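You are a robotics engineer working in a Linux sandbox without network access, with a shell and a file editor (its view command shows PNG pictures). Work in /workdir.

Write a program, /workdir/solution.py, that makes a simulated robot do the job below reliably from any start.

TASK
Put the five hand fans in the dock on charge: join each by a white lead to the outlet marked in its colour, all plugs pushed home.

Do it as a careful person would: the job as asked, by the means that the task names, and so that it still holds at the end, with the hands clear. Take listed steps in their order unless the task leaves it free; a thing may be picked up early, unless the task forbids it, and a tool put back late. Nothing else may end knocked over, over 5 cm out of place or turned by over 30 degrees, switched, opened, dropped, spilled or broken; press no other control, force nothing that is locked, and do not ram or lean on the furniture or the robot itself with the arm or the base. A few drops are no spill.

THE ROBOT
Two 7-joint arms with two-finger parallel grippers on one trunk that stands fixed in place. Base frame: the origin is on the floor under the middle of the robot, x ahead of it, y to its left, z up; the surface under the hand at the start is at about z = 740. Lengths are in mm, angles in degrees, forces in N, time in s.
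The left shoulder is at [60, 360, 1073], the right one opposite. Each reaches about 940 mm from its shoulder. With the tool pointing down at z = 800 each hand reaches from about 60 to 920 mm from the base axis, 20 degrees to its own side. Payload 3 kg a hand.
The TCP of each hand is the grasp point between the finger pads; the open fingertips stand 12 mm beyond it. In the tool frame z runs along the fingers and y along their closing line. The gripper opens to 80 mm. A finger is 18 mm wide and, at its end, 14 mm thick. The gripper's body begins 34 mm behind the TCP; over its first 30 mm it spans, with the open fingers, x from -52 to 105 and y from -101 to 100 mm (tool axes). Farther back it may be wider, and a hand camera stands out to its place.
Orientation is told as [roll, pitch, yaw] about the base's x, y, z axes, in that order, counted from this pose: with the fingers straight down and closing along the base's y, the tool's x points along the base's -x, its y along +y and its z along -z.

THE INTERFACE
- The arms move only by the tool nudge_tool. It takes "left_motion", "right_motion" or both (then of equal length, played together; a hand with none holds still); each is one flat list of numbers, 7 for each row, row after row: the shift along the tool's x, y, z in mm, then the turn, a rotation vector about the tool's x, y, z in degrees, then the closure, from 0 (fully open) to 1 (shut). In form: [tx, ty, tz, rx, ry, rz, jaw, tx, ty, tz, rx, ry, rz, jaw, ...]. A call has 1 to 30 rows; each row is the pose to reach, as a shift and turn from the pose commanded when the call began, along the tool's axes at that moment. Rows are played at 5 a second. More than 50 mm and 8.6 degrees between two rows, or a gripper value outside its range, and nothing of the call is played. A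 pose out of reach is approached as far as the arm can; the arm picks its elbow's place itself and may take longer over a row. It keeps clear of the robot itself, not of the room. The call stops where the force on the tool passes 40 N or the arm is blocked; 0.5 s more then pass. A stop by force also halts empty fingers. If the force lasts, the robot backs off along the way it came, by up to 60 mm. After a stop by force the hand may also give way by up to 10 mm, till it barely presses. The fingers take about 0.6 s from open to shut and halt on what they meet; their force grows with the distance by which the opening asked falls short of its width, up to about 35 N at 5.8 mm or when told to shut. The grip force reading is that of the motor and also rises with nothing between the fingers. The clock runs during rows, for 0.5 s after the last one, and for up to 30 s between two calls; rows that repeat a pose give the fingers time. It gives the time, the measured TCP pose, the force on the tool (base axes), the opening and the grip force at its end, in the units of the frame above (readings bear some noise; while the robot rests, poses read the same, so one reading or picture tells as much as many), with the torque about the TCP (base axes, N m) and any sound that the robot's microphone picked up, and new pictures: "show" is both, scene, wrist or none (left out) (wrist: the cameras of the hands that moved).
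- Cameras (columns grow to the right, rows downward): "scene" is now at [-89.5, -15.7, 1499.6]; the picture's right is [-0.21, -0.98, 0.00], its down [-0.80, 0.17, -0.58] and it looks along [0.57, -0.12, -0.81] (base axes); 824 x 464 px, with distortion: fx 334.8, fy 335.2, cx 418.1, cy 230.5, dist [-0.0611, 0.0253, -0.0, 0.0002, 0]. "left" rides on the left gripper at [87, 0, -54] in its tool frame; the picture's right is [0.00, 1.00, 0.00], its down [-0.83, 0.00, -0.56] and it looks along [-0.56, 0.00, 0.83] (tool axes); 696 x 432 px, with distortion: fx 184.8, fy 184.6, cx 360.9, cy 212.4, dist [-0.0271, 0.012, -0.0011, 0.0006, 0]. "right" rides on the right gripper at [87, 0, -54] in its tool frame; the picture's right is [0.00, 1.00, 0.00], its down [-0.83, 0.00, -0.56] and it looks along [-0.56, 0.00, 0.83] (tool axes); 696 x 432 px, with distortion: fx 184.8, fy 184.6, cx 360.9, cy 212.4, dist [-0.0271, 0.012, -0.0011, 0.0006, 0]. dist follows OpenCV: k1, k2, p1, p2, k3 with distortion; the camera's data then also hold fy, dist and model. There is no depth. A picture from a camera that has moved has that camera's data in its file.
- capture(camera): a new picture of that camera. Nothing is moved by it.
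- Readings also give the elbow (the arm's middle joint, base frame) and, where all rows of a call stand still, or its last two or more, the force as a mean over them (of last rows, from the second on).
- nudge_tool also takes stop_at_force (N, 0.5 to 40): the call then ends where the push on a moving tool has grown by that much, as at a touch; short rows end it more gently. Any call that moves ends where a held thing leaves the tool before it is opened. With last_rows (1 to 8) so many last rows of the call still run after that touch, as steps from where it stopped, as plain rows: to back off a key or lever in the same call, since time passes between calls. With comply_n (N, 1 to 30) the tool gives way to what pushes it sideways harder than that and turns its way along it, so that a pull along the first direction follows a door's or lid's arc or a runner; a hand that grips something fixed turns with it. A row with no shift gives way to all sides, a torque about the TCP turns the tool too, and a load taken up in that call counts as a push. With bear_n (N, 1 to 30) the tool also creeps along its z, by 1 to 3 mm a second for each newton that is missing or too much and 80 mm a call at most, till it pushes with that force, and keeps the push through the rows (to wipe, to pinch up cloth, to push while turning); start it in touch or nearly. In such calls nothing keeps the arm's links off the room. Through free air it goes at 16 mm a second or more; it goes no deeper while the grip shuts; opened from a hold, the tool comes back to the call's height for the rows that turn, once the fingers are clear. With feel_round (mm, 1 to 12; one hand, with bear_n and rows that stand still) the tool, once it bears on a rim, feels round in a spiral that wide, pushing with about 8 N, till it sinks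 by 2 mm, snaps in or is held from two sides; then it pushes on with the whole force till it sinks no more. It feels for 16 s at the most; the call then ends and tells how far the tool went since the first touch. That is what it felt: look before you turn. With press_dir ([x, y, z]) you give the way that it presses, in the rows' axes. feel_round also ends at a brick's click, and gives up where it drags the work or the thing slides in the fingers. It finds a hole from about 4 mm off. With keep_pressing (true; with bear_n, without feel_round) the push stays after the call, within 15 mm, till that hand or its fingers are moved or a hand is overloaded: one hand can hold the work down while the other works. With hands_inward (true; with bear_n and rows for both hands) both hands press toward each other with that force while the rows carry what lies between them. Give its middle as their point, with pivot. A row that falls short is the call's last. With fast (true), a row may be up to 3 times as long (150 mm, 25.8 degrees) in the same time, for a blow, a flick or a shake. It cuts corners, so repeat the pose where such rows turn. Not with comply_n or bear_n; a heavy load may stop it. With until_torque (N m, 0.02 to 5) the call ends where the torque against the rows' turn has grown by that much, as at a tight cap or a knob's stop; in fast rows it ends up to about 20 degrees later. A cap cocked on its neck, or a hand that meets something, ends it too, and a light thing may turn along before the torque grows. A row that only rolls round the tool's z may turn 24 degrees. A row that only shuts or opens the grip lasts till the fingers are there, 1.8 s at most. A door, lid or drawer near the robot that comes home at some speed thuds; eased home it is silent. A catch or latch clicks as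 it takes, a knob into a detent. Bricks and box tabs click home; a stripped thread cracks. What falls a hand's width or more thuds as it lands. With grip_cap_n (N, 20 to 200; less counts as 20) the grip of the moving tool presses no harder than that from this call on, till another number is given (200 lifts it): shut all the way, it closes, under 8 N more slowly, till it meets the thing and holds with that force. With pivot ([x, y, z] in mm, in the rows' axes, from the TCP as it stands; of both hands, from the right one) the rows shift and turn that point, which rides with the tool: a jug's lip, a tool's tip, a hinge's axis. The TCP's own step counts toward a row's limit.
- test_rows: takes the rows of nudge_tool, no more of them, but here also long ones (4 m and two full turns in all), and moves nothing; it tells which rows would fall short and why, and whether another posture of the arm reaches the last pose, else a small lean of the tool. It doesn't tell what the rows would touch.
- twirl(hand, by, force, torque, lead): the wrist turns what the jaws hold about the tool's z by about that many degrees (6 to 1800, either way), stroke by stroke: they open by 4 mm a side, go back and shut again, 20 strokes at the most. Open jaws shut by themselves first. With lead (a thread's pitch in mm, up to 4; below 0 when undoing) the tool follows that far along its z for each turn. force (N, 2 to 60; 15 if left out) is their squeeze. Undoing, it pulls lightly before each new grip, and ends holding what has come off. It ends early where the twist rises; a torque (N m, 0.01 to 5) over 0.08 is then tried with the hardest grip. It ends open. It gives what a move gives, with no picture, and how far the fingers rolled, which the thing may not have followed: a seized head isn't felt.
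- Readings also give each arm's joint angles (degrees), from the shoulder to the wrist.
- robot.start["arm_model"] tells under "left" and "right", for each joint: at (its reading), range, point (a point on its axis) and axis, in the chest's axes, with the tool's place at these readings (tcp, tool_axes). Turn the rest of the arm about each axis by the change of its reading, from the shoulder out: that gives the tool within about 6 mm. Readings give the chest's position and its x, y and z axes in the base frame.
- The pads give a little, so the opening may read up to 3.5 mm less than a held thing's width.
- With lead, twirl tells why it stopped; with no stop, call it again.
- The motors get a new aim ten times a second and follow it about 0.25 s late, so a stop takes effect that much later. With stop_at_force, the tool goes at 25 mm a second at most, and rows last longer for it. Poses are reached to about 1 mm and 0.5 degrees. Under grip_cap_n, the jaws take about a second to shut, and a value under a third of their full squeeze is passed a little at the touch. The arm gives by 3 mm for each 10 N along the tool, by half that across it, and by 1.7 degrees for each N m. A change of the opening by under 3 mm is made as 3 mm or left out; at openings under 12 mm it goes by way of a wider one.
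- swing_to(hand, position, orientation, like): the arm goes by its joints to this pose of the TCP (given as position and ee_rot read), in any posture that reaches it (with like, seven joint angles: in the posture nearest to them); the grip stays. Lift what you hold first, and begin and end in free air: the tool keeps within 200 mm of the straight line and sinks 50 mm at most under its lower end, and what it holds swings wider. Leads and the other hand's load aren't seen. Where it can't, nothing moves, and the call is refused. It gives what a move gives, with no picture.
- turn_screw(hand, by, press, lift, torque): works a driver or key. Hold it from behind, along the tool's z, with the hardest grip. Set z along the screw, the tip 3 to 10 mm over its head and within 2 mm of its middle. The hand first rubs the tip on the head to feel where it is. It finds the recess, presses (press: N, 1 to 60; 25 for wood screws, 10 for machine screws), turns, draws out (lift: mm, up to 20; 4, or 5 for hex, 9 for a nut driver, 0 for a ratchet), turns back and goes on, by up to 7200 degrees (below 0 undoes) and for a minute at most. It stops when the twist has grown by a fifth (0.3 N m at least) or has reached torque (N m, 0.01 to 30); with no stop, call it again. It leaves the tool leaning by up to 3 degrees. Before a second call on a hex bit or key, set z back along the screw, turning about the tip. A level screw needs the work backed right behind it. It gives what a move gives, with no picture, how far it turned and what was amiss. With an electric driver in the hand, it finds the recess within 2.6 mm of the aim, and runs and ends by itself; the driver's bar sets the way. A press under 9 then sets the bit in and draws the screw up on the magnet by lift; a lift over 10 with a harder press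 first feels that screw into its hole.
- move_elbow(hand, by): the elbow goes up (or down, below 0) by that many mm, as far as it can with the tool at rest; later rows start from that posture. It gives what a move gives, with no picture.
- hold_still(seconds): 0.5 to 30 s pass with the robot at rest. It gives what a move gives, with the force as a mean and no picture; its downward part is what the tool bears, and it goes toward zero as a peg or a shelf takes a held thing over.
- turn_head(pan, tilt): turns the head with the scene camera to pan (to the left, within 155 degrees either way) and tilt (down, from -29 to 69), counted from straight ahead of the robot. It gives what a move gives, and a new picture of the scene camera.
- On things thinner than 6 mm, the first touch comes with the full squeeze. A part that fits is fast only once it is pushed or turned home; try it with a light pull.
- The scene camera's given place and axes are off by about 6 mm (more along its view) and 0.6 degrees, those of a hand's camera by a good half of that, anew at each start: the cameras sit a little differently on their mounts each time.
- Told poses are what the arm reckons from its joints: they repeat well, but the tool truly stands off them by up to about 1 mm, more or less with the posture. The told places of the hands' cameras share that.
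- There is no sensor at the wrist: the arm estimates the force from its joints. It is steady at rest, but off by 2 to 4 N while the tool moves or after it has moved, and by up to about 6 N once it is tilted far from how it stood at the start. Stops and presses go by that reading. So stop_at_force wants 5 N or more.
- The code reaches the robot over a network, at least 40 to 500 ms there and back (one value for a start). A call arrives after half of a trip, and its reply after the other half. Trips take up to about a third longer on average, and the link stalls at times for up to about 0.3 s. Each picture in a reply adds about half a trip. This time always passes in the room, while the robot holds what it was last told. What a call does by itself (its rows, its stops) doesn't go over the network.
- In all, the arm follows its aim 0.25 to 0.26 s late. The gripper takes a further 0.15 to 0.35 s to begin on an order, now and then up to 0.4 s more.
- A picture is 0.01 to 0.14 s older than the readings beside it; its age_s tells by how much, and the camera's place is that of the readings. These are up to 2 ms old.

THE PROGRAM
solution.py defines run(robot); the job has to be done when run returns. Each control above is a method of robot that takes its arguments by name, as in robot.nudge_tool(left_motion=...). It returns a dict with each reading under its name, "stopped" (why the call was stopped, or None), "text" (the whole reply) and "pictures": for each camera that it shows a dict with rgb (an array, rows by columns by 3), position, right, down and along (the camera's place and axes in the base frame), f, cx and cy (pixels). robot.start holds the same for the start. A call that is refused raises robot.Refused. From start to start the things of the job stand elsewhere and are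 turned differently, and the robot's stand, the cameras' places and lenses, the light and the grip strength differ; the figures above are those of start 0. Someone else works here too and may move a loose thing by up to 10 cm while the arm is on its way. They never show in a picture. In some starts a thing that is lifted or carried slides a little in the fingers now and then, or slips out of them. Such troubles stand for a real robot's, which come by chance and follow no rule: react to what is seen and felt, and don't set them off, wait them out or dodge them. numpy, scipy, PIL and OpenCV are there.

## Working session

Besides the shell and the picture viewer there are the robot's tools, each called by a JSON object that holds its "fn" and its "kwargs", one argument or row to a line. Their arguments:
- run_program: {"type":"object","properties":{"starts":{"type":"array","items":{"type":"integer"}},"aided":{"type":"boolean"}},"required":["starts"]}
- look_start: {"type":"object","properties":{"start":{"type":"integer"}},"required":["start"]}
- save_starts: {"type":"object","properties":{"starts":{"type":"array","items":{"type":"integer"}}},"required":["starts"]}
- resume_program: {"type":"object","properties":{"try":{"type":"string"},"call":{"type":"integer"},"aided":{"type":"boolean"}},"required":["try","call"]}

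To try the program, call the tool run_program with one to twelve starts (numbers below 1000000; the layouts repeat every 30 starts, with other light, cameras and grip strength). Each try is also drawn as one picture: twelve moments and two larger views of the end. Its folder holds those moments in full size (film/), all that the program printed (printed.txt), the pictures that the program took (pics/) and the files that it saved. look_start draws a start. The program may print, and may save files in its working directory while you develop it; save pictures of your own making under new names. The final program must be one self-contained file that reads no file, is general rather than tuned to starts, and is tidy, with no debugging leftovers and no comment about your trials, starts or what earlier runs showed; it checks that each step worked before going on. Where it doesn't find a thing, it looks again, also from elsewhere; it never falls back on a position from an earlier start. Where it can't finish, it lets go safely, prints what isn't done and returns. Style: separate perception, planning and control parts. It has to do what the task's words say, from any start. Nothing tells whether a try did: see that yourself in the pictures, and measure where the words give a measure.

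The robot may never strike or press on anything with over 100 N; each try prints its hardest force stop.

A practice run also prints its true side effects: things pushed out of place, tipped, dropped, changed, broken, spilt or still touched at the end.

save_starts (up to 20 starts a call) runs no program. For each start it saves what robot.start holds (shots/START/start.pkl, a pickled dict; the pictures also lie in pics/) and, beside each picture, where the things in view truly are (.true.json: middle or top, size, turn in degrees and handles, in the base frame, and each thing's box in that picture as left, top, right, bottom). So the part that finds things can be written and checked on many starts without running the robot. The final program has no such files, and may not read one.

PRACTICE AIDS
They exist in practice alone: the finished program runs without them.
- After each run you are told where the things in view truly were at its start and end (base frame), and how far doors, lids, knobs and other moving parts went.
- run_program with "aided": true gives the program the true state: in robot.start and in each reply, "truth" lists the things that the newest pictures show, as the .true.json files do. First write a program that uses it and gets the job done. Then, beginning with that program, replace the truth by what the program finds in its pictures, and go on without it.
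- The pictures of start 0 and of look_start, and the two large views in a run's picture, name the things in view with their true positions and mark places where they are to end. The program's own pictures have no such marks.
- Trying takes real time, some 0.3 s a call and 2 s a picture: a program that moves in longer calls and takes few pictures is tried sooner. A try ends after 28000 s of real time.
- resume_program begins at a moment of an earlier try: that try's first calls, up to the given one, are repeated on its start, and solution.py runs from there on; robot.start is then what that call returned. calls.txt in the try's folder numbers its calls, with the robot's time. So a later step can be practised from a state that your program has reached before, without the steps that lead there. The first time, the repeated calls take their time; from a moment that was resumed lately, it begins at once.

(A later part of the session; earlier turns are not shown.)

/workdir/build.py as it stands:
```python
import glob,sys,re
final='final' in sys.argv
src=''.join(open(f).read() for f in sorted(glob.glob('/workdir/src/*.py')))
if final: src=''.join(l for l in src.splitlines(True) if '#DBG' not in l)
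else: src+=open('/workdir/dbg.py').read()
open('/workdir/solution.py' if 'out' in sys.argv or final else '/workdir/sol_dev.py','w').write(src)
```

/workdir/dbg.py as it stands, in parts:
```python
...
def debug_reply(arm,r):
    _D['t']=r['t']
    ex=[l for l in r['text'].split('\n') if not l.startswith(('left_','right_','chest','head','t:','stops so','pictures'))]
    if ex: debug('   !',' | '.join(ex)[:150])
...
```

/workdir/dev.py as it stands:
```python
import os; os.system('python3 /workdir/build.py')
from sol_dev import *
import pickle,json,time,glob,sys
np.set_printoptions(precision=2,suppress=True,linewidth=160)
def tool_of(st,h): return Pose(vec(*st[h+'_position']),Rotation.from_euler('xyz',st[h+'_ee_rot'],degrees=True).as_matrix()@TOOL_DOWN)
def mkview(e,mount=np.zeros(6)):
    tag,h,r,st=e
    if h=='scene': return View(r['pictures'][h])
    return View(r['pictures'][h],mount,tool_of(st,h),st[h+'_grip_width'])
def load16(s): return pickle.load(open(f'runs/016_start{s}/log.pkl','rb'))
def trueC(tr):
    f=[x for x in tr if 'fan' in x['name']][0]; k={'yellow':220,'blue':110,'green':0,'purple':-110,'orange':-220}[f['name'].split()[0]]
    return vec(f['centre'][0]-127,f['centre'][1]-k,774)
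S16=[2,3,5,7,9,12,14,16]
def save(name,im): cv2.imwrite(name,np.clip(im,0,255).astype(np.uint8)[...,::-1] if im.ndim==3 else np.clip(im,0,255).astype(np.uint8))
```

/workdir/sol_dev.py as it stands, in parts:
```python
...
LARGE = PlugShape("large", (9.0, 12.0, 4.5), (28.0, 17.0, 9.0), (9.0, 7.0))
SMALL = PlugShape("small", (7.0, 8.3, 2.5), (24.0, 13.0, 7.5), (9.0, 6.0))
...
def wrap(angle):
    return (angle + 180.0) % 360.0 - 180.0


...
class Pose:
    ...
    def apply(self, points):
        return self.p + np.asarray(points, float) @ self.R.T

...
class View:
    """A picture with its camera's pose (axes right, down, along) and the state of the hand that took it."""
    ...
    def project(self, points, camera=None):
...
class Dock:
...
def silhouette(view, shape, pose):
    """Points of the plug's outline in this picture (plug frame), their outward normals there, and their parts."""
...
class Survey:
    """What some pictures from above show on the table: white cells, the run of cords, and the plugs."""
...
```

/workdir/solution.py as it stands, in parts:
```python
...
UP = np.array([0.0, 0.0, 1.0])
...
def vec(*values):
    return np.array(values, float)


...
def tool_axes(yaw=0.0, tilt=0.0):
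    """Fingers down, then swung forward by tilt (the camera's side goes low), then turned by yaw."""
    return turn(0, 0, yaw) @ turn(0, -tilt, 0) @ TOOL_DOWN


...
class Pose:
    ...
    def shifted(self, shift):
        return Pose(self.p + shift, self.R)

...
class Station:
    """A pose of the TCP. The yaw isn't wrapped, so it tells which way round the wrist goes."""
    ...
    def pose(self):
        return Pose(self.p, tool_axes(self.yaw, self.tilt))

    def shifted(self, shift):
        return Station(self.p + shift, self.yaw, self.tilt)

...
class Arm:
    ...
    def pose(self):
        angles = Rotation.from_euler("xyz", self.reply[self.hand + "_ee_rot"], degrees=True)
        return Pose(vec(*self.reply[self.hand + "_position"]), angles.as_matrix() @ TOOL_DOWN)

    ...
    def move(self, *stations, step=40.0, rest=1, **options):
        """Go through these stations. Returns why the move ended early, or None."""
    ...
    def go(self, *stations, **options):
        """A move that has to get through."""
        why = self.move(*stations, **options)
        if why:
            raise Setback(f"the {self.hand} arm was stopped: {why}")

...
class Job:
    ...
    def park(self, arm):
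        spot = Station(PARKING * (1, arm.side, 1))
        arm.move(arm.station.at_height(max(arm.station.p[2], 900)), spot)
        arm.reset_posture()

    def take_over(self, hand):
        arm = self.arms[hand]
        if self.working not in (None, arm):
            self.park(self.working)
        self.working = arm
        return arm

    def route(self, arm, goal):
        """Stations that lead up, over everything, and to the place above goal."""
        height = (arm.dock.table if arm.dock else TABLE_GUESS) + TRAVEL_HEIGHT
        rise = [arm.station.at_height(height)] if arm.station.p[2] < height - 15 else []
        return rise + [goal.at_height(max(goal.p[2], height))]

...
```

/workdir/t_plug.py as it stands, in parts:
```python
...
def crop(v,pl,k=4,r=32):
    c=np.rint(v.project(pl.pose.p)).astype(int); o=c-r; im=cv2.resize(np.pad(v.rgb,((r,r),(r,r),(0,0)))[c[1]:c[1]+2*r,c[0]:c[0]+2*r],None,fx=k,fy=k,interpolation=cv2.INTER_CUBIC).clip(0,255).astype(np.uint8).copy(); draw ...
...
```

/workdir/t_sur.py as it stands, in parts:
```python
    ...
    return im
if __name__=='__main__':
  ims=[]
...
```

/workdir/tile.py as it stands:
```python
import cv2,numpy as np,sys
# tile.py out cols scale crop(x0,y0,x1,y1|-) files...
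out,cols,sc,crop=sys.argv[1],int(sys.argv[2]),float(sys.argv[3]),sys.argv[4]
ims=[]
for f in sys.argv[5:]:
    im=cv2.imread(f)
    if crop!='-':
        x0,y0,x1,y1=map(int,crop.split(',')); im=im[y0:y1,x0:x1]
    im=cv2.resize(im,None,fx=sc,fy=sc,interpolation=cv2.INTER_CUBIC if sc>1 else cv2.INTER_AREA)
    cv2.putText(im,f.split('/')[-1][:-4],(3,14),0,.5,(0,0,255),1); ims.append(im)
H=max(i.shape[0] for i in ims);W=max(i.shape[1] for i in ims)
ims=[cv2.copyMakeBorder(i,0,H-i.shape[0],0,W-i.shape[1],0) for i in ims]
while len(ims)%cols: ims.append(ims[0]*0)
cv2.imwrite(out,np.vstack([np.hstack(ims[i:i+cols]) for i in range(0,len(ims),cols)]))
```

```bash
cd /workdir; cut -c1-260 runs/018_start1/log.txt; wc -l src/*
```

```text
[2]    ! left joints allow a turn about the tool's z of: [250.0, -180.0]
[6]    ! right joints allow a turn about the tool's z of: [180.0, -250.0]
[13]    ! left joints allow a turn about the tool's z of: [270.0, -100.0]
[15]    ! left joints allow a turn about the tool's z of: [280.0, -120.0]
[18]    ! left joints allow a turn about the tool's z of: [330.0, -120.0]
[22]    ! left joints allow a turn about the tool's z of: [230.0, -170.0]
[24]    ! left joints allow a turn about the tool's z of: [170.0, -220.0]
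[24] dock left [-1.5 -0.8  0.7  0.   0.1 -0.4] [520.3 -11.3 774.6] 0.12 [np.int64(1), np.int64(0), np.int64(2), np.int64(4), np.int64(3)]
[30]    ! left joints allow a turn about the tool's z of: [280.0, -100.0]
[32]    ! left joints allow a turn about the tool's z of: [270.0, -110.0]
[34]    ! left joints allow a turn about the tool's z of: [220.0, -120.0]
[36]    ! left joints allow a turn about the tool's z of: [250.0, -180.0]
[41]    ! right joints allow a turn about the tool's z of: [100.0, -270.0]
[43]    ! right joints allow a turn about the tool's z of: [130.0, -270.0]
[46]    ! right joints allow a turn about the tool's z of: [120.0, -330.0]
[50]    ! right joints allow a turn about the tool's z of: [170.0, -230.0]
[52]    ! right joints allow a turn about the tool's z of: [220.0, -170.0]
[52] dock right [ 1.5  0.6  1.3  0.3  0.2 -0.2] [520.2  -9.9 774.6] -0.09 [np.int64(1), np.int64(0), np.int64(2), np.int64(4), np.int64(3)]
[58]    ! right joints allow a turn about the tool's z of: [100.0, -280.0]
[60]    ! right joints allow a turn about the tool's z of: [140.0, -230.0]
[62]    ! right joints allow a turn about the tool's z of: [160.0, -220.0]
[62] survey 0 [5, 6, 7, 13, 14, 15] 10 plugs; 
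[62] FAN 2
[67]    ! right joints allow a turn about the tool's z of: [160.0, -220.0]
[69]    ! right joints allow a turn about the tool's z of: [110.0, -270.0]
[71]    ! right joints allow a turn about the tool's z of: [100.0, -280.0]
[73]    ! right joints allow a turn about the tool's z of: [90.0, -270.0]
[73] survey 1 [16, 17, 18, 19] 10 plugs; s[450. 113. 747.] h109 r3 p-5 s0.86 e[ 0.2  0.1 -2.5] tilt90
[73] relay 2.68 Station(p=array([450.3, 113.1, 753.8]), yaw=np.float64(109.31215355815642), tilt=0) Station(p=array([414.5, 170.3, 753.1]), yaw=np.float64(119.99999999999999), tilt=0)
[81]    ! right joints allow a turn about the tool's z of: [210.0, -180.0]
[81] close 20 s[451. 111. 747.] h109 r3 p-5 s0.93 e[ 2.   0.1 -2.4] tilt90
[83]    ! right joints allow a turn about the tool's z of: [210.0, -190.0]
[85]    ! right joints allow a turn about the tool's z of: [210.0, -190.0]
[85] down -1.7 [0.1 0.2 0.7]
[86]    ! right joints allow a turn about the tool's z of: [210.0, -190.0]
[86] grip 12.2
[89]    ! right joints allow a turn about the tool's z of: [210.0, -180.0]
[90]    ! right joints allow a turn about the tool's z of: [210.0, -180.0]
[92]    ! right joints allow a turn about the tool's z of: [210.0, -180.0]
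[93]    ! right joints allow a turn about the tool's z of: [210.0, -180.0]
[98]    ! right joints allow a turn about the tool's z of: [0.0, 0.0]
[100]    ! right joints allow a turn about the tool's z of: [0.0, -60.0]
[102]    ! right joints allow a turn about the tool's z of: [90.0, -280.0]
[102] survey 2 [21, 22] 10 plugs; s[526. 167. 747.] h-93 r72 p-0 s0.73 e[ 1.2 -2.6 -2.1] tilt90 / l[ 406. -276.  746.] h93 r0 p3 s0.49 e[-2.2  0.1 -1.6] tilt90
[107]    ! right joints allow a turn about the tool's z of: [70.0, -340.0]
[107] close 23 s[411. 169. 746.] h117 r5 p-2 s0.92 e[-0.2  0.  -1.8] tilt90
[109]    ! right joints allow a turn about the tool's z of: [70.0, -340.0]
[111]    ! right joints allow a turn about the tool's z of: [80.0, -330.0] | stopped in row 8 (right hand): the force on the tool changed by as much as was asked
[111] down -0.7 [-0.1 -0.2  2. ]
[112]    ! right joints allow a turn about the tool's z of: [80.0, -330.0]
[112] grip 12.2
[114]    ! right joints allow a turn about the tool's z of: [70.0, -340.0]
[118]    ! right joints allow a turn about the tool's z of: [130.0, -320.0]
[118] held 24 s[638.  -9. 881.] h-67 r67 p-89 s0.57 e[ 1.3 -0.2  1.5] tilt1
[118] held change [-0.6 -0.2 -0. ] [-0.   0.1  0.6]
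[118] hole [0.8 0.3] 60.74
[120]    ! right joints allow a turn about the tool's z of: [130.0, -320.0]
[121]    ! right joints allow a turn about the tool's z of: [130.0, -320.0]
[122]    ! right joints allow a turn about the tool's z of: [130.0, -320.0]
[122] aim [-0.3 -0.5  2.2]
[124]    ! right joints allow a turn about the tool's z of: [130.0, -330.0] | stopped in row 7 (right hand): the force on the tool changed by as much as was aske
[124] probe 0 [-0.6 -0.1 -1.8] [0.3 0.5 0. ]
[125]    ! right joints allow a turn about the tool's z of: [130.0, -320.0]
[126]    ! right joints allow a turn about the tool's z of: [130.0, -330.0]
[126] aim [ 1.  -0.2  3.4]
[129]    ! right joints allow a turn about the tool's z of: [130.0, -320.0] | stopped in row 9 (right hand): the force on the tool changed by as much as was aske
[129] probe 1.4 [ 1.1  0.6 -2. ] [-0.4  0.4  0.9]
[131]    ! right joints allow a turn about the tool's z of: [130.0, -330.0] | heard: snap
[131] push 0 [ 1.4  0.6 -6.5] [-4.  -3.5 18. ] ['snap']
[134]    ! right joints allow a turn about the tool's z of: [130.0, -320.0]
[135]    ! right joints allow a turn about the tool's z of: [130.0, -320.0]
[138]    ! right joints allow a turn about the tool's z of: [80.0, -270.0]
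[140]    ! right joints allow a turn about the tool's z of: [100.0, -280.0]
[142]    ! right joints allow a turn about the tool's z of: [110.0, -270.0]
[144]    ! right joints allow a turn about the tool's z of: [120.0, -220.0]
[144] survey 3 [25, 26, 27, 28] 9 plugs; l[433. 106. 749.] h138 r1 p-12 s0.75 e[ 0.5  0.7 -0.9] tilt76
[144] relay 1.86 Station(p=array([432.7, 106.4, 755.5]), yaw=np.float64(-41.919114045353524), tilt=0) Station(p=array([390.4, 125.3, 754.6]), yaw=np.float64(-45.0), tilt=0)
[152]    ! right joints allow a turn about the tool's z of: [60.0, -340.0]
[152] close 29 l[432. 107. 749.] h138 r1 p-12 s0.75 e[-0.8  0.4 -1.2] tilt76
[153]    ! right joints allow a turn about the tool's z of: [60.0, -340.0]
[155]    ! right joints allow a turn about the tool's z of: [60.0, -340.0]
[155] down 0.83 [0.3 0.2 1.5]
[157]    ! right joints allow a turn about the tool's z of: [60.0, -340.0]
[157] grip 16.1
[158]    ! right joints allow a turn about the tool's z of: [50.0, -350.0]
[160]    ! right joints allow a turn about the tool's z of: [50.0, -350.0]
[162]    ! right joints allow a turn about the tool's z of: [50.0, -350.0]
[163]    ! right joints allow a turn about the tool's z of: [50.0, -350.0]
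[166]    ! right joints allow a turn about the tool's z of: [80.0, -280.0]
[169]    ! right joints allow a turn about the tool's z of: [90.0, -290.0]
[169] survey 4 [30, 31] 9 plugs; 
[169] relay 1.8 Station(p=array([394.8, 122.8, 753.6]), yaw=np.float64(-40.084454780472356), tilt=0) Station(p=array([390.4, 125.3, 753.5]), yaw=np.float64(-45.00000000000003), tilt=0)
[173]    ! right joints allow a turn about the tool's z of: [60.0, -340.0]
[173] close 32 l[394. 123. 747.] h140 r13 p-1 s0.70 e[-1.6 -0.5 -2.9] tilt90
[175]    ! right joints allow a turn about the tool's z of: [60.0, -340.0]
[177]    ! right joints allow a turn about the tool's z of: [60.0, -340.0]
[177] down 1.21 [ 0.4 -1.5  2.7]
[178]    ! right joints allow a turn about the tool's z of: [60.0, -340.0]
[178] grip 16.1
[180]    ! right joints allow a turn about the tool's z of: [50.0, -350.0]
[182]    ! right joints allow a turn about the tool's z of: [50.0, -350.0] | stopped in row 5 (right hand): the force on the tool changed by as much as was asked
[183]    ! right joints allow a turn about the tool's z of: [50.0, -350.0]
[184]    ! right joints allow a turn about the tool's z of: [50.0, -350.0]
[187]    ! right joints allow a turn about the tool's z of: [80.0, -280.0]
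[190]    ! right joints allow a turn about the tool's z of: [90.0, -290.0]
[190] survey 5 [33, 34] 9 plugs; 
[194]    ! right joints allow a turn about the tool's z of: [80.0, -310.0]
[194] close 35 l[394. 122. 747.] h140 r12 p-1 s0.86 e[ 0.2 -0.2 -3. ] tilt90
[196]    ! right joints allow a turn about the tool's z of: [80.0, -310.0]
[198]    ! right joints allow a turn about the tool's z of: [80.0, -310.0] | stopped in row 8 (right hand): the force on the tool changed by as much as was asked
[198] down -0.8 [-0.6  0.   3. ]
[199]    ! right joints allow a turn about the tool's z of: [80.0, -310.0]
[199] grip 16.4
[200]    ! right joints allow a turn about the tool's z of: [80.0, -310.0]
[205]    ! right joints allow a turn about the tool's z of: [120.0, -330.0]
[205] held 36 l[520. -10. 879.] h88 r88 p-89 s0.42 e[1.6 0.3 0.9] tilt0
[205] held change [-1.1  0.3 -0. ] [-0.   0.  -1.2]
[205] hole [1.  0.4] 30.08
[207]    ! right joints allow a turn about the tool's z of: [140.0, -360.0]
[208]    ! right joints allow a turn about the tool's z of: [140.0, -360.0]
[209]    ! right joints allow a turn about the tool's z of: [140.0, -360.0]
[209] aim [ 0.3 -0.2  3.1]
[211]    ! right joints allow a turn about the tool's z of: [140.0, -360.0] | stopped in row 6 (right hand): the force on the tool changed by as much as was aske
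[211] probe 0 [ 0.5  0.6 -0.6] [ 0.5 -1.   3.2]
[212]    ! right joints allow a turn about the tool's z of: [140.0, -360.0]
[213]    ! right joints allow a turn about the tool's z of: [140.0, -360.0]
[213] aim [1.5 0.3 3.1]
[215]    ! right joints allow a turn about the tool's z of: [140.0, -360.0] | stopped in row 5 (right hand): the force on the tool changed by as much as was aske
[215] probe 1.4 [ 1.   0.6 -0.6] [ 0.2 -0.3  4.9]
[216]    ! right joints allow a turn about the tool's z of: [140.0, -360.0]
[217]    ! right joints allow a turn about the tool's z of: [140.0, -360.0]
[217] aim [-1.1 -0.3  3.6]
[219]    ! right joints allow a turn about the tool's z of: [140.0, -360.0] | stopped in row 8 (right hand): the force on the tool changed by as much as was aske
[219] probe -1.4 [-0.4 -0.1 -2.9] [ 0.3 -1.1  3.1]
[222]    ! right joints allow a turn about the tool's z of: [140.0, -360.0] | heard: snap | stopped in row 11 (right hand): the force on the tool changed by as m
[222] push 0 [-0.3  0.3 -7.9] [ 0.3 -2.1  3.5] ['snap']
[223]    ! right joints allow a turn about the tool's z of: [140.0, -360.0]
[225]    ! right joints allow a turn about the tool's z of: [140.0, -360.0]
[225] FAN 1
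[228]    ! right joints allow a turn about the tool's z of: [180.0, -190.0]
[236]    ! left joints allow a turn about the tool's z of: [260.0, -120.0]
[238]    ! left joints allow a turn about the tool's z of: [270.0, -110.0]
[240]    ! left joints allow a turn about the tool's z of: [280.0, -100.0]
[242]    ! left joints allow a turn about the tool's z of: [270.0, -80.0]
[242] survey 6 [37, 38, 39, 40] 8 plugs; l[489. 166. 750.] h-92 r56 p-1 s0.59 e[-1.2 -4.7 -3.3] tilt90
[242] relay 59.7 Station(p=array([527.3, 164.1, 756.9]), yaw=np.float64(-91.33106208578813), tilt=0) Station(p=array([425.9, 153.5, 757.7]), yaw=np.float64(-90.00000000000001), tilt=0)
[249]    ! left joints allow a turn about the tool's z of: [180.0, -230.0]
[249] close 41 s[528. 164. 744.] h-92 r0 p1 s0.72 e[-2.2 -0.6  0.2] tilt90
[250]    ! left joints allow a turn about the tool's z of: [180.0, -230.0]
[252]    ! left joints allow a turn about the tool's z of: [180.0, -230.0] | stopped in row 7 (left hand): the force on the tool changed by as much as was asked;
[252] down 3.06 [0.4 0.7 0.2]
[254]    ! left joints allow a turn about the tool's z of: [180.0, -230.0]
[254] grip 0.0
  147 src/a_base.py
   66 src/b_view.py
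  153 src/c_dock.py
  170 src/d_plug.py
  200 src/e_table.py
  185 src/f_plan.py
  120 src/g_ctl.py
  314 src/h_job.py
 1355 total
```

View /workdir/runs/018_start1/film.png

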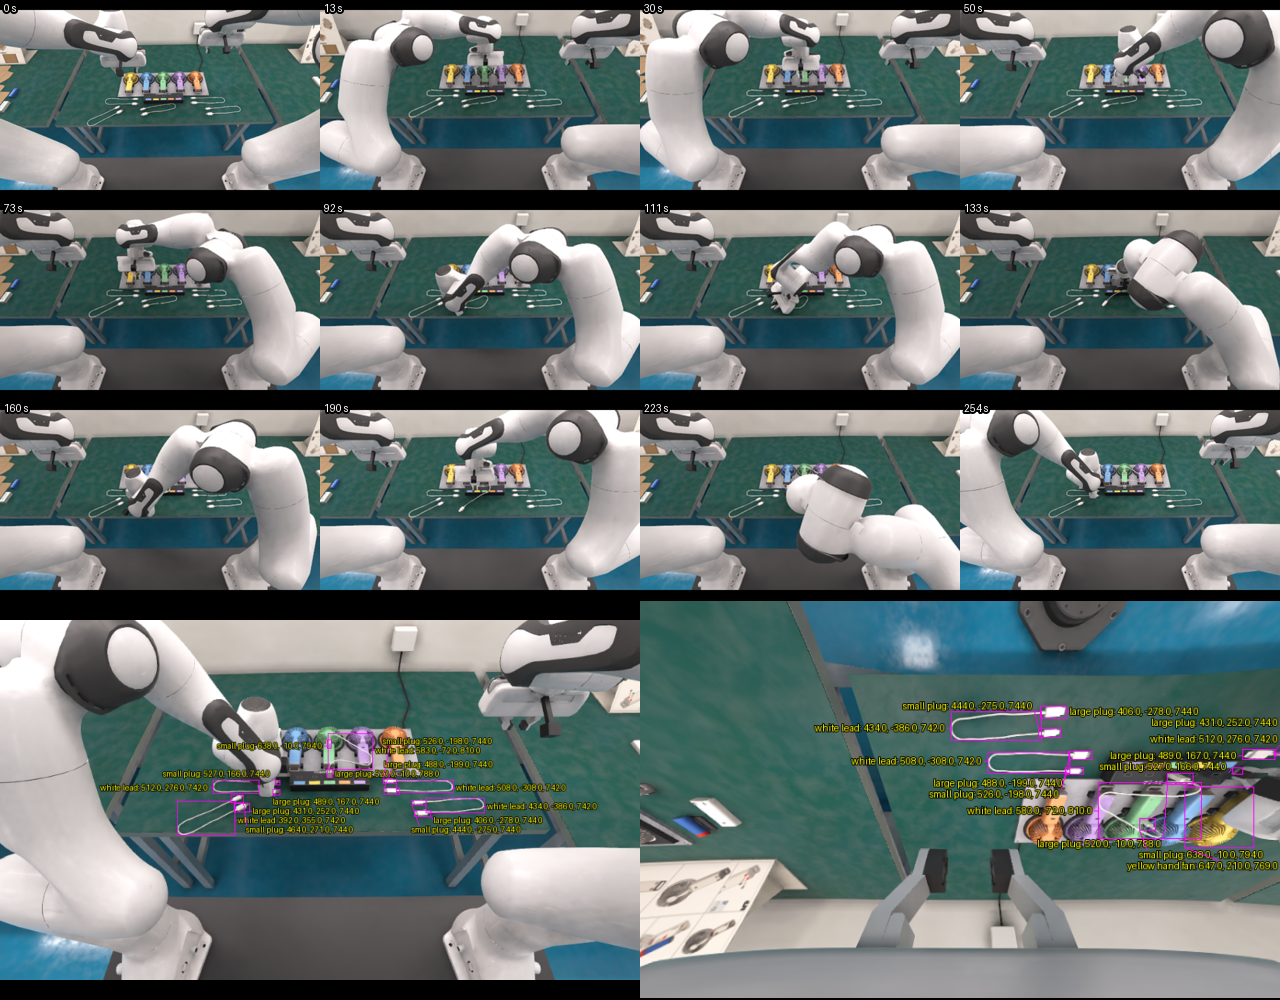

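```bash
cd /workdir; sed -i "s/'stops so','pictures'))/'stops so','pictures','left joints','right joints'))/" dbg.py; cat > d3.py <<'E'
from dev import *
out=[]
for s in range(30):
    tr=[]
    for c in ('scene','left','right'):
        t=json.load(open(f'shots/{s}/pics/000_{c}.true.json')); t=t if isinstance(t,list) else t.get('things',t); tr+=t
    C=trueC(tr); seen=set(); o=[]
    for x in tr:
        if 'plug' in x['name'] and tuple(x['centre']) not in seen:
            seen.add(tuple(x['centre'])); d=x['centre']-C
            if (d[0]>-2 and abs(d[1])<320) or (d[0]>-52 and abs(d[1])<145) or d[0]<-150 or abs(d[2]+30)>2: o.append(f"{x['name'][0]}({d[0]:.0f},{d[1]:.0f},{x['centre'][2]:.0f},h{wrap(x['yaw']+90):.0f},t{x['tilt']})")
    print(s,len(seen),*o)
E
python3 d3.py; cat > vv.py <<'E'
# vv.py run cols scale crop ids... : montage of logged views
from dev import *
def load(run):
    return pickle.load(open(glob.glob(f'runs/{run}*/dbg.pkl')[0],'rb'))
def view_of(D,i):
    e=D['views'][i]; p=dict(e['pic']); p['rgb']=cv2.imdecode(p['rgb'],1); v=View(p,e['mount'],Pose(*e['tool']),e['opening']); v.no=i; v.truth=e['truth']; return v
def survey_of(D,k):
    e=D['surveys'][k]; d=e['dock']; return Survey([view_of(D,i) for i in e['views']],Dock(Pose(d[0],d[1]),d[2],d[3],d[4]))
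if __name__=='__main__':
    D=load(sys.argv[1]); cols=int(sys.argv[2]); sc=float(sys.argv[3]); crop=sys.argv[4]; ims=[]
    for i in map(int,sys.argv[5:]):
        v=view_of(D,i); x0,y0,x1,y1=(0,0,696,390) if crop=='-' else map(int,crop.split(','))
        im=cv2.resize(v.rgb[y0:y1,x0:x1],None,fx=sc,fy=sc,interpolation=cv2.INTER_CUBIC if sc>1 else cv2.INTER_AREA).clip(0,255).astype(np.uint8)
        for tag,no,name,p,R,s in D['plugs']:
            if no==i:
                sh=LARGE if name=='large' else SMALL; P,_,_=silhouette(v,sh,Pose(p,R))
                for q in v.project(Pose(p,R).apply(P)): cv2.circle(im,np.rint((q-[x0,y0]+.5)*sc-.5).astype(int).tolist(),int(sc>2),(255,0,0),-1)
        cv2.putText(im,str(i),(3,16),0,.6,(255,0,0),2); ims.append(im)
    ims+=[ims[0]*0]*(-len(ims)%cols); save('v/m.png',np.vstack([np.hstack(ims[i:i+cols]) for i in range(0,len(ims),cols)]))
E
python3 vv.py 018 2 1 - 26 27 38 39 24 36
```

```text
0 10 s(12,-233,744,h82,t90) s(-192,-351,730,h-148,t63)
1 10 s(7,176,744,h-92,t90) s(6,-188,744,h90,t90)
2 10 s(-1,233,744,h-90,t90) s(4,-205,744,h104,t90)
3 10 s(-1,-200,744,h99,t90)
4 10 s(0,-239,744,h66,t90)
5 10
6 10
7 10
8 10 s(2,203,744,h-94,t90) s(4,-166,744,h84,t90)
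9 10
10 10
11 10
12 10 s(-35,-144,744,h93,t90)
13 10 s(3,230,744,h-110,t90)
14 10 s(8,205,744,h-85,t90)
15 10 s(4,210,744,h-81,t88) s(8,-198,744,h92,t90)
16 10 s(9,169,744,h-92,t90)
17 10 s(8,-229,744,h92,t90)
18 10 s(3,189,744,h-86,t90)
19 10
20 10 s(0,240,744,h-81,t90)
21 10 s(1,-168,744,h85,t90)
22 10 s(2,-166,744,h89,t90)
23 10 s(6,-201,744,h92,t90)
24 10 s(5,-173,744,h106,t90)
25 10 s(3,203,744,h-103,t90) s(1,-216,744,h89,t90)
26 10 s(0,-205,744,h110,t90)
27 10 s(1,245,744,h-70,t90)
28 10
29 10
```

View /workdir/v/m.png

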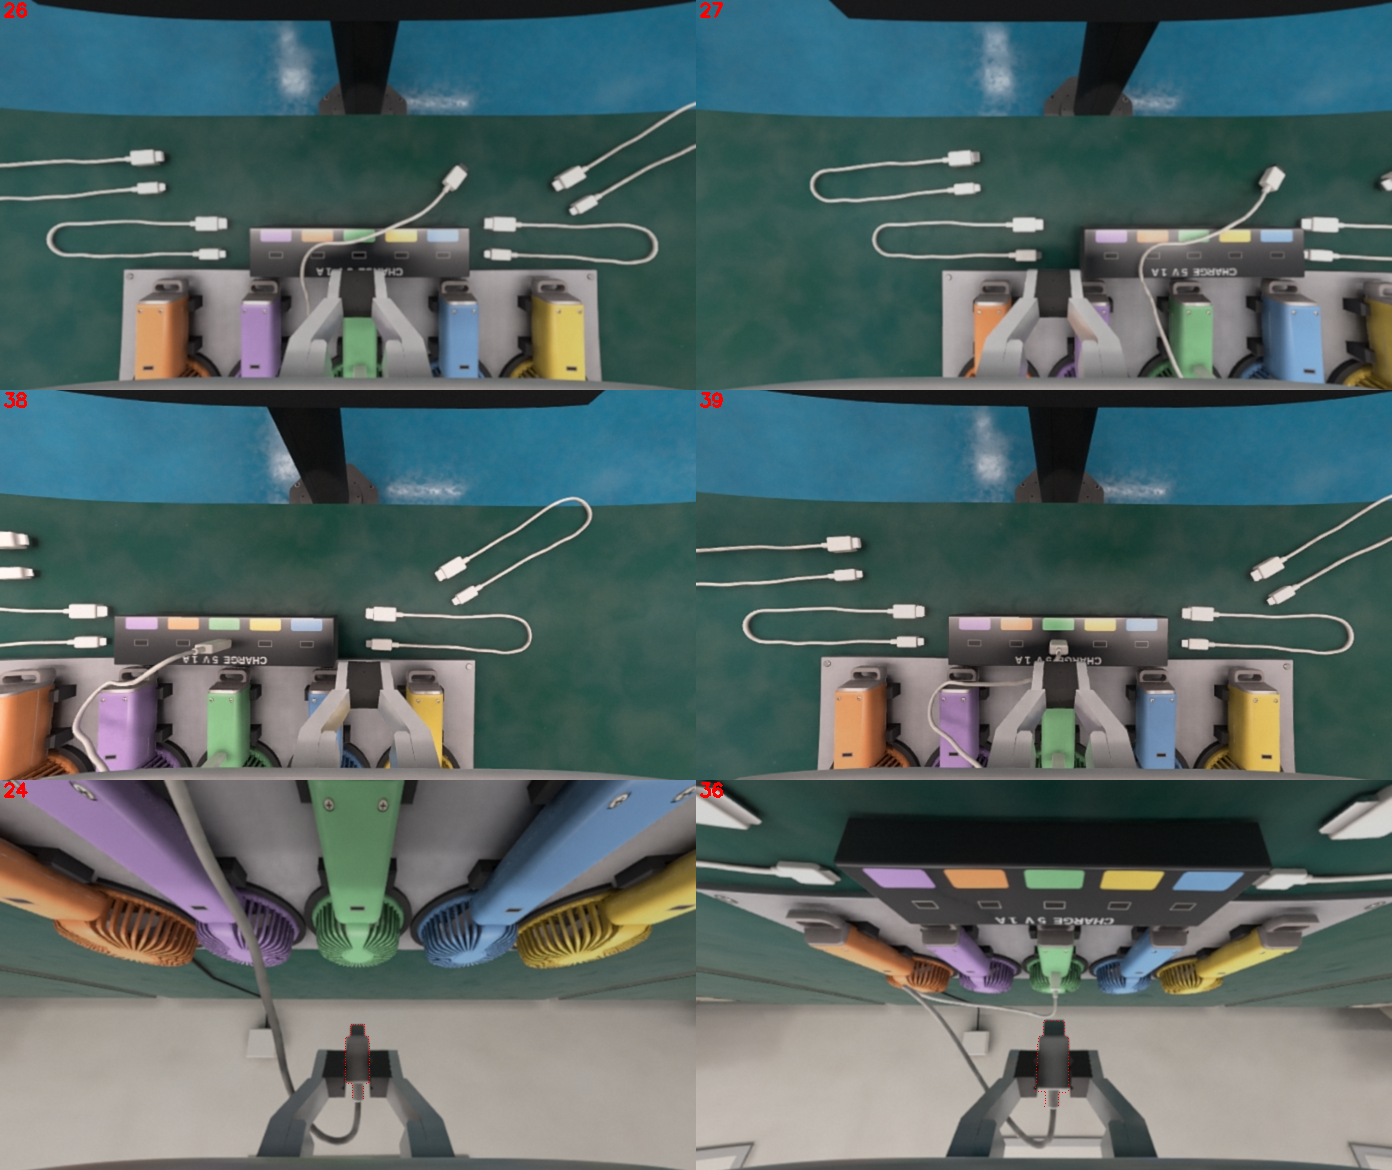

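```bash
cd /workdir
cat > exp1.py <<'E'

def run(robot):
    J=Job(robot); tr=robot.start['truth']
    f=[x for x in tr if 'fan' in x['name']][0]; k={'yellow':220,'blue':110,'green':0,'purple':-110,'orange':-220}[f['name'].split()[0]]
    C=vec(f['centre'][0]-127,f['centre'][1]-k,774)
    for a in J.arms.values(): J.park(a)
    def show(arm,c):
        r=robot.capture(camera=arm.hand); print('  ',[(x['name'][0],(x['centre']-C).round().tolist(),x['yaw'],x['tilt'],x['foot_top_z']) for x in r['truth'] if 'plug' in x['name'] and np.linalg.norm(x['centre']-c)<70])
    for x in tr:
        if x['name']!='small plug': continue
        c=vec(*x['centre']); d=c-C
        if d[0]<-2: continue
        arm=J.take_over('left' if d[1]>0 else 'right'); arm.opening=0
        if arm.hand=='left':
            s=Station(vec(c[0]-4,c[1],747.5+12),0,0)
            arm.go(*J.route(arm,s),s.shifted(8*UP)); show(arm,c)
            print(arm.move(s.shifted(-3*UP),step=2,stop_at_force=6),arm.pose.p-s.p,arm.force)
            print(arm.move(arm.station.shifted(vec(-10,0,0)),step=3,bear_n=4),arm.pose.p-s.p,arm.force)
            arm.go(arm.station.shifted(40*UP)); show(arm,c)
        else:
            R=tool_axes(180,-20); e=vec(c[0]+6.5+2.5,c[1],744.5); s=Station(e-R@vec(-9,0,12),180,-20)
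            arm.go(*J.route(arm,s),s.shifted(8*UP)); show(arm,c)
            print(arm.move(s.shifted(-3*UP),step=2,stop_at_force=6),arm.pose.p-s.p,arm.force)
            print(arm.move(arm.station.shifted(vec(-14,0,0.5)),step=3),arm.pose.p-s.p,arm.force)
            arm.go(arm.station.shifted(40*UP)); show(arm,c)
E
python3 build.py out; cat exp1.py >> solution.py
```

```text
(no output)
```

{"fn": "run_program", "kwargs": {
  "starts": [1,15],
  "aided": true
}}

```text
start 1: the program ran to its end; ended at 31 s after 19 calls; force stops 0; side effects: none; picture: runs/019_start1/film.png
truly, at the start (base frame, mm): white lead middle [512.0, 276.0, 742.0]; large plug middle [489.0, 167.0, 744.0], turned 178.0 degrees; small plug middle [527.0, 166.0, 744.0], turned 178.0 degrees; white lead middle [392.0, 355.0, 742.0]; large plug middle [431.0, 252.0, 744.0], turned -149.0 degrees; small plug middle [464.0, 271.0, 744.0], turned -149.0 degrees; white lead middle [457.0, 0.0, 742.0]; large plug middle [414.0, 100.0, 744.0], turned 19.0 degrees; small plug middle [450.0, 113.0, 744.0], turned 19.0 degrees; white lead middle [508.0, -308.0, 742.0]; large plug middle [488.0, -199.0, 744.0], turned 0.0 degrees; small plug middle [526.0, -198.0, 744.0], turned 0.0 degrees; white lead middle [434.0, -386.0, 742.0]; large plug middle [406.0, -278.0, 744.0], turned 5.0 degrees; small plug middle [444.0, -275.0, 744.0], turned 5.0 degrees; yellow hand fan middle [647.0, 210.0, 769.0], turned -90.0 degrees
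truly, at the end (base frame, mm): white lead middle [511.0, 275.0, 742.0]; large plug middle [489.0, 167.0, 744.0], turned 178.0 degrees; small plug middle [519.0, 165.0, 744.0], turned 177.0 degrees; white lead middle [392.0, 355.0, 742.0]; large plug middle [431.0, 252.0, 744.0], turned -149.0 degrees; small plug middle [464.0, 271.0, 744.0], turned -149.0 degrees; white lead middle [457.0, 0.0, 742.0]; large plug middle [414.0, 100.0, 744.0], turned 19.0 degrees; small plug middle [450.0, 113.0, 744.0], turned 19.0 degrees; white lead middle [505.0, -308.0, 742.0]; large plug middle [488.0, -199.0, 744.0], turned 0.0 degrees; small plug middle [512.0, -198.0, 744.0], turned 4.0 degrees; white lead middle [434.0, -386.0, 742.0]; large plug middle [406.0, -278.0, 744.0], turned 5.0 degrees; small plug middle [444.0, -275.0, 744.0], turned 5.0 degrees; orange hand fan middle [647.0, -230.0, 769.0], turned -90.0 degrees
   [('l', [-31.0, 177.0, -30.0], 178.0, 90, [740.0, 749.0]), ('s', [7.0, 176.0, -30.0], 178.0, 90, [740.0, 747.0])]
stopped in row 6 (left hand): the force on the tool changed by as much as was asked; the commanded pose now lies on the row's line, as far along as the tool got [0.8 1.2 0.1] [-0.9  1.1  0.9]
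None [-7.9  0.4 -0.2] [1.6 0.7 3.3]
   [('l', [-31.0, 177.0, -30.0], 178.0, 90, [740.0, 749.0]), ('s', [-1.0, 175.0, -30.0], 177.0, 90, [740.0, 747.0])]
   [('l', [-32.0, -189.0, -30.0], 0.0, 90, [740.0, 749.0]), ('s', [6.0, -188.0, -30.0], 0.0, 90, [740.0, 747.0])]
stopped in row 7 (right hand): the force on the tool changed by as much as was asked; the commanded pose now lies on the row's line, as far along as the tool got [-0.3 -0.1  0.1] [-2.4  0.3  2.8]
None [-14.3   0.3   0.9] [ 0.4 -0.2  0.4]
   [('l', [-32.0, -189.0, -30.0], 0.0, 90, [740.0, 749.0]), ('s', [-8.0, -188.0, -30.0], 4.0, 90, [740.0, 747.0])]

start 15: the program ran to its end; ended at 31 s after 19 calls; force stops 0; side effects: none; picture: runs/019_start15/film.png
truly, at the start (base frame, mm): white lead middle [486.0, 404.0, 744.0]; large plug middle [487.0, 293.0, 745.0], turned -170.0 degrees; small plug middle [524.0, 300.0, 744.0], turned -171.0 degrees; white lead middle [467.0, 347.0, 743.0]; large plug middle [391.0, 266.0, 744.0], turned 149.0 degrees; small plug middle [424.0, 246.0, 744.0], turned 147.0 degrees; white lead middle [458.0, -2.0, 750.0]; large plug middle [414.0, 30.0, 744.0], turned 29.0 degrees; small plug middle [448.0, 48.0, 744.0], turned 28.0 degrees; white lead middle [512.0, -218.0, 742.0]; large plug middle [490.0, -109.0, 744.0], turned 2.0 degrees; small plug middle [528.0, -108.0, 744.0], turned 2.0 degrees; white lead middle [407.0, -182.0, 742.0]; large plug middle [411.0, -71.0, 744.0], turned -12.0 degrees; small plug middle [448.0, -78.0, 744.0], turned -12.0 degrees; yellow hand fan middle [647.0, 310.0, 769.0], turned -90.0 degrees
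truly, at the end (base frame, mm): white lead middle [486.0, 404.0, 744.0]; large plug middle [487.0, 293.0, 745.0], turned -170.0 degrees; small plug middle [518.0, 300.0, 744.0], turned -174.0 degrees; white lead middle [467.0, 347.0, 743.0]; large plug middle [391.0, 266.0, 744.0], turned 149.0 degrees; small plug middle [424.0, 246.0, 744.0], turned 147.0 degrees; white lead middle [458.0, -2.0, 750.0]; large plug middle [414.0, 30.0, 744.0], turned 29.0 degrees; small plug middle [448.0, 48.0, 744.0], turned 28.0 degrees; white lead middle [512.0, -218.0, 742.0]; large plug middle [490.0, -109.0, 744.0], turned 2.0 degrees; small plug middle [528.0, -108.0, 744.0], turned 2.0 degrees; white lead middle [407.0, -182.0, 742.0]; large plug middle [411.0, -71.0, 744.0], turned -12.0 degrees; small plug middle [448.0, -78.0, 744.0], turned -12.0 degrees; orange hand fan middle [632.0, -130.0, 775.0], turned -90.0 degrees
   [('l', [-33.0, 203.0, -29.0], -170.0, 90, [740.0, 749.0]), ('s', [4.0, 210.0, -30.0], -171.0, 88, [740.0, 749.0])]
stopped in row 6 (left hand): the force on the tool changed by as much as was asked; the commanded pose now lies on the row's line, as far along as the tool got [ 0.2 -0.4  0.6] [0.1 2.5 0.8]
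None [-8.8 -0.1  0.8] [2.8 1.1 4.4]
   [('l', [-33.0, 203.0, -29.0], -170.0, 90, [740.0, 749.0]), ('s', [-2.0, 210.0, -30.0], -174.0, 88, [740.0, 749.0])]
   [('l', [-30.0, -199.0, -30.0], 2.0, 90, [740.0, 749.0]), ('s', [8.0, -198.0, -30.0], 2.0, 90, [740.0, 747.0])]
stopped in row 4 (right hand): the force on the tool changed by as much as was asked; the commanded pose now lies on the row's line, as far along as the tool got [-0.7 -0.3  7.4] [-2.3  0.6  4.5]
None [-14.   -0.3   7.4] [-0.2  0.2  2.4]
   [('l', [-30.0, -199.0, -30.0], 2.0, 90, [740.0, 749.0]), ('s', [8.0, -198.0, -30.0], 2.0, 90, [740.0, 747.0])]
```

```bash
cd /workdir; ls runs/019_start15/pics runs/019_start15/film; cat runs/019_start15/calls.txt | tr '\n' ';'; f=$(ls runs/019_start15/pics/*right.png | tail -2); python3 tile.py v/m.png 2 1.2 - $f runs/019_start15/pics/000_scene.png $(ls runs/019_start15/film/*.png | tail -1)
```

```text
runs/019_start15/film:
00_0s.png
01_6s.png
02_6s.png
03_12s.png
04_12s.png
05_18s.png
06_18s.png
07_24s.png
08_24s.png
09_30s.png
10_30s.png
11_31s.png

runs/019_start15/pics:
000_left.json
000_left.png
000_right.json
000_right.png
000_scene.json
000_scene.png
007_left.json
007_left.png
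012_left.json
012_left.png
019_right.json
019_right.png
024_right.json
024_right.png
1 2.0 s nudge_tool;2 3.0 s swing_to;3 5.8 s nudge_tool;4 7.0 s swing_to;5 9.7 s nudge_tool;6 9.9 s capture;7 12.0 s nudge_tool;8 13.8 s nudge_tool;9 14.9 s nudge_tool;10 15.2 s capture;11 18.0 s nudge_tool;12 18.9 s swing_to;13 23.6 s nudge_tool;14 26.1 s nudge_tool;15 26.4 s capture;16 28.0 s nudge_tool;17 29.9 s nudge_tool;18 31.1 s nudge_tool;19 31.2 s capture;
```

View /workdir/v/m.png

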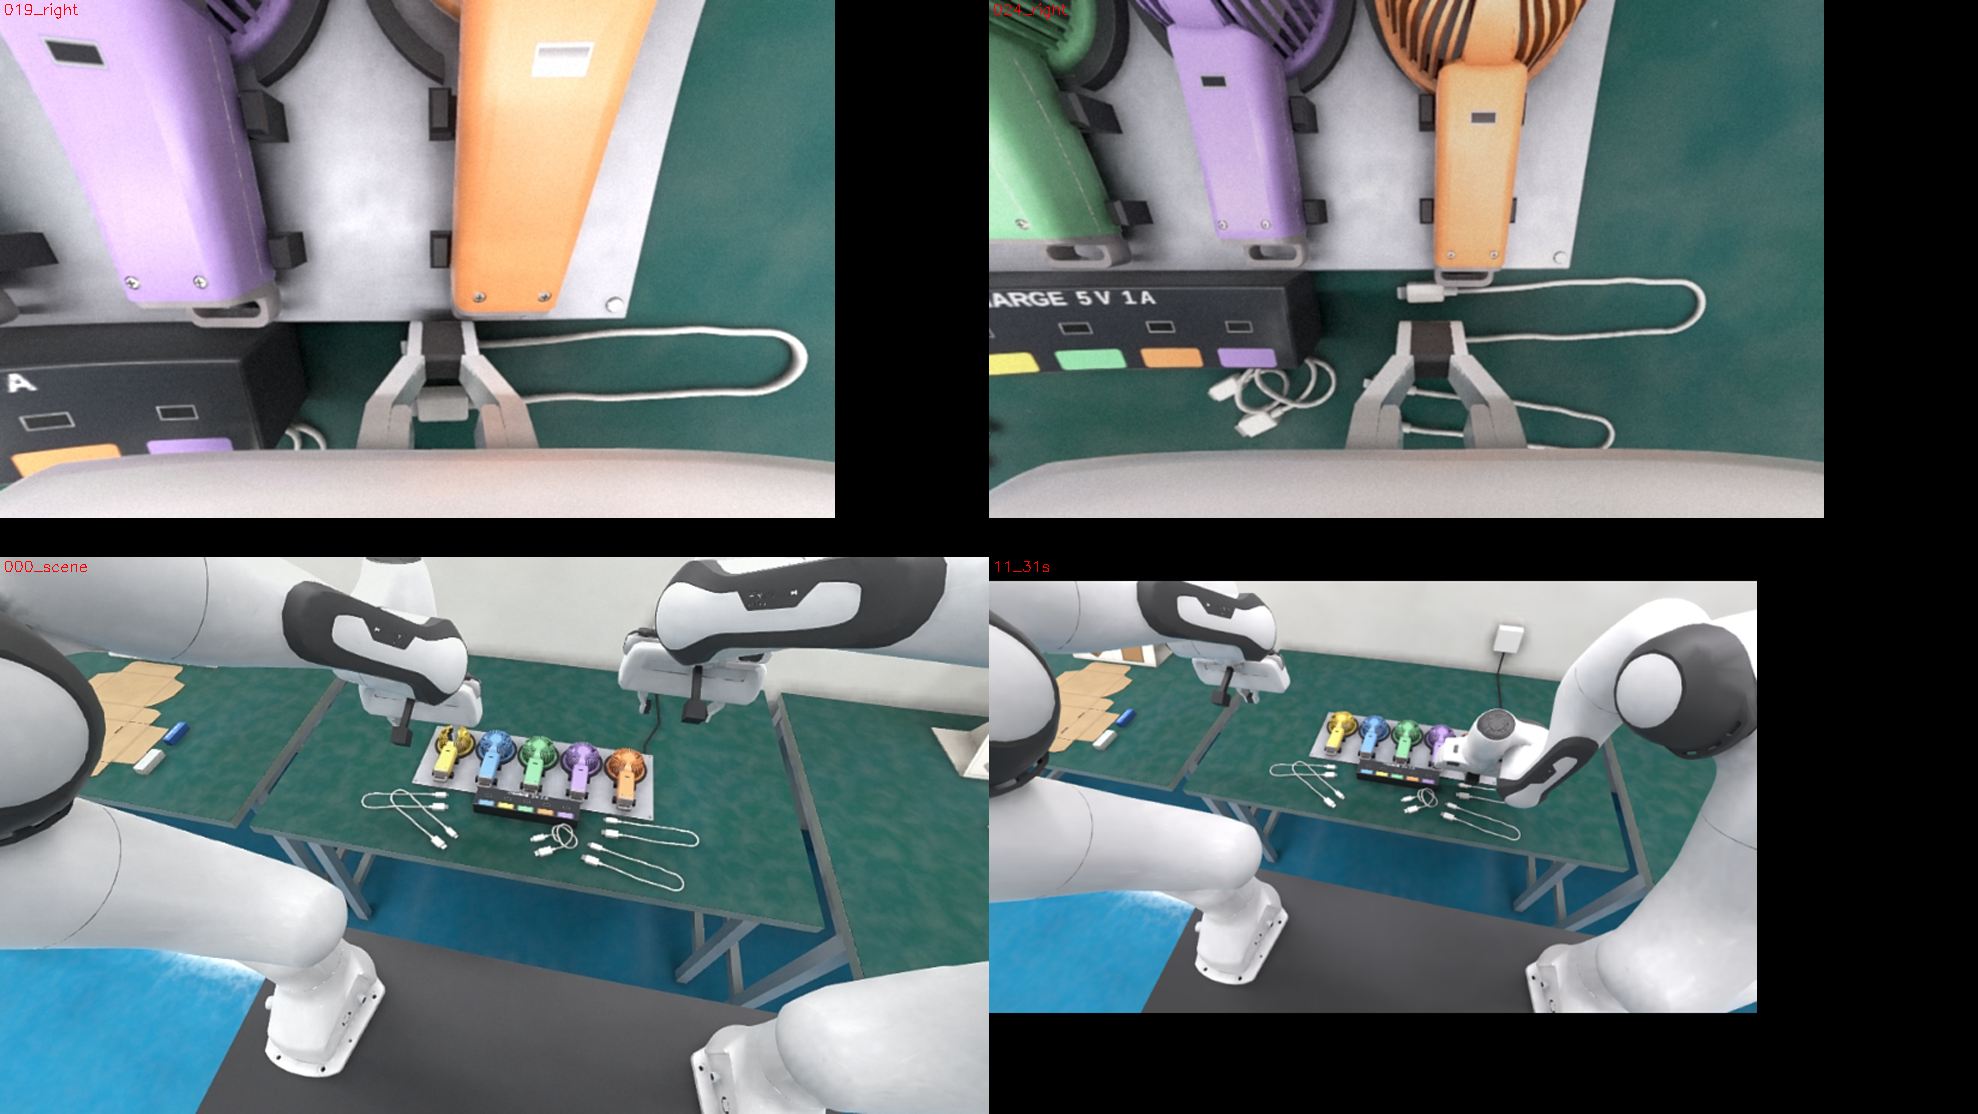

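```bash
cd /workdir; d=runs/019_start15/film; python3 tile.py v/m.png 3 2.5 330,110,560,260 $d/01_6s.png $d/05_18s.png $d/07_24s.png $d/08_24s.png $d/09_30s.png $d/11_31s.png; cat > exp1.py <<'E'

def run(robot):
    J=Job(robot); tr=robot.start['truth']
    C=vec(520,90,774)
    for a in J.arms.values(): J.park(a)
    def show(arm):
        r=robot.capture(camera=arm.hand); print('  ',arm.pose.p-C,arm.force,[(x['name'][0],(x['centre']-C).round().tolist(),x['tilt']) for x in r['truth'] if 'fan' in x['name']])
    arm=J.take_over('right'); arm.opening=0; c=C+(8,-198,-30)
    R=tool_axes(180,-20); e=vec(c[0]+6.5+2.5,c[1],744.5); s=Station(e-R@vec(-9,0,12),180,-20)
    arm.go(*J.route(arm,s)); show(arm)
    for z in (60,40,30,20,8): arm.go(s.shifted(z*UP)); show(arm)
E
python3 build.py out; cat exp1.py >> solution.py
```

```text
(no output)
```

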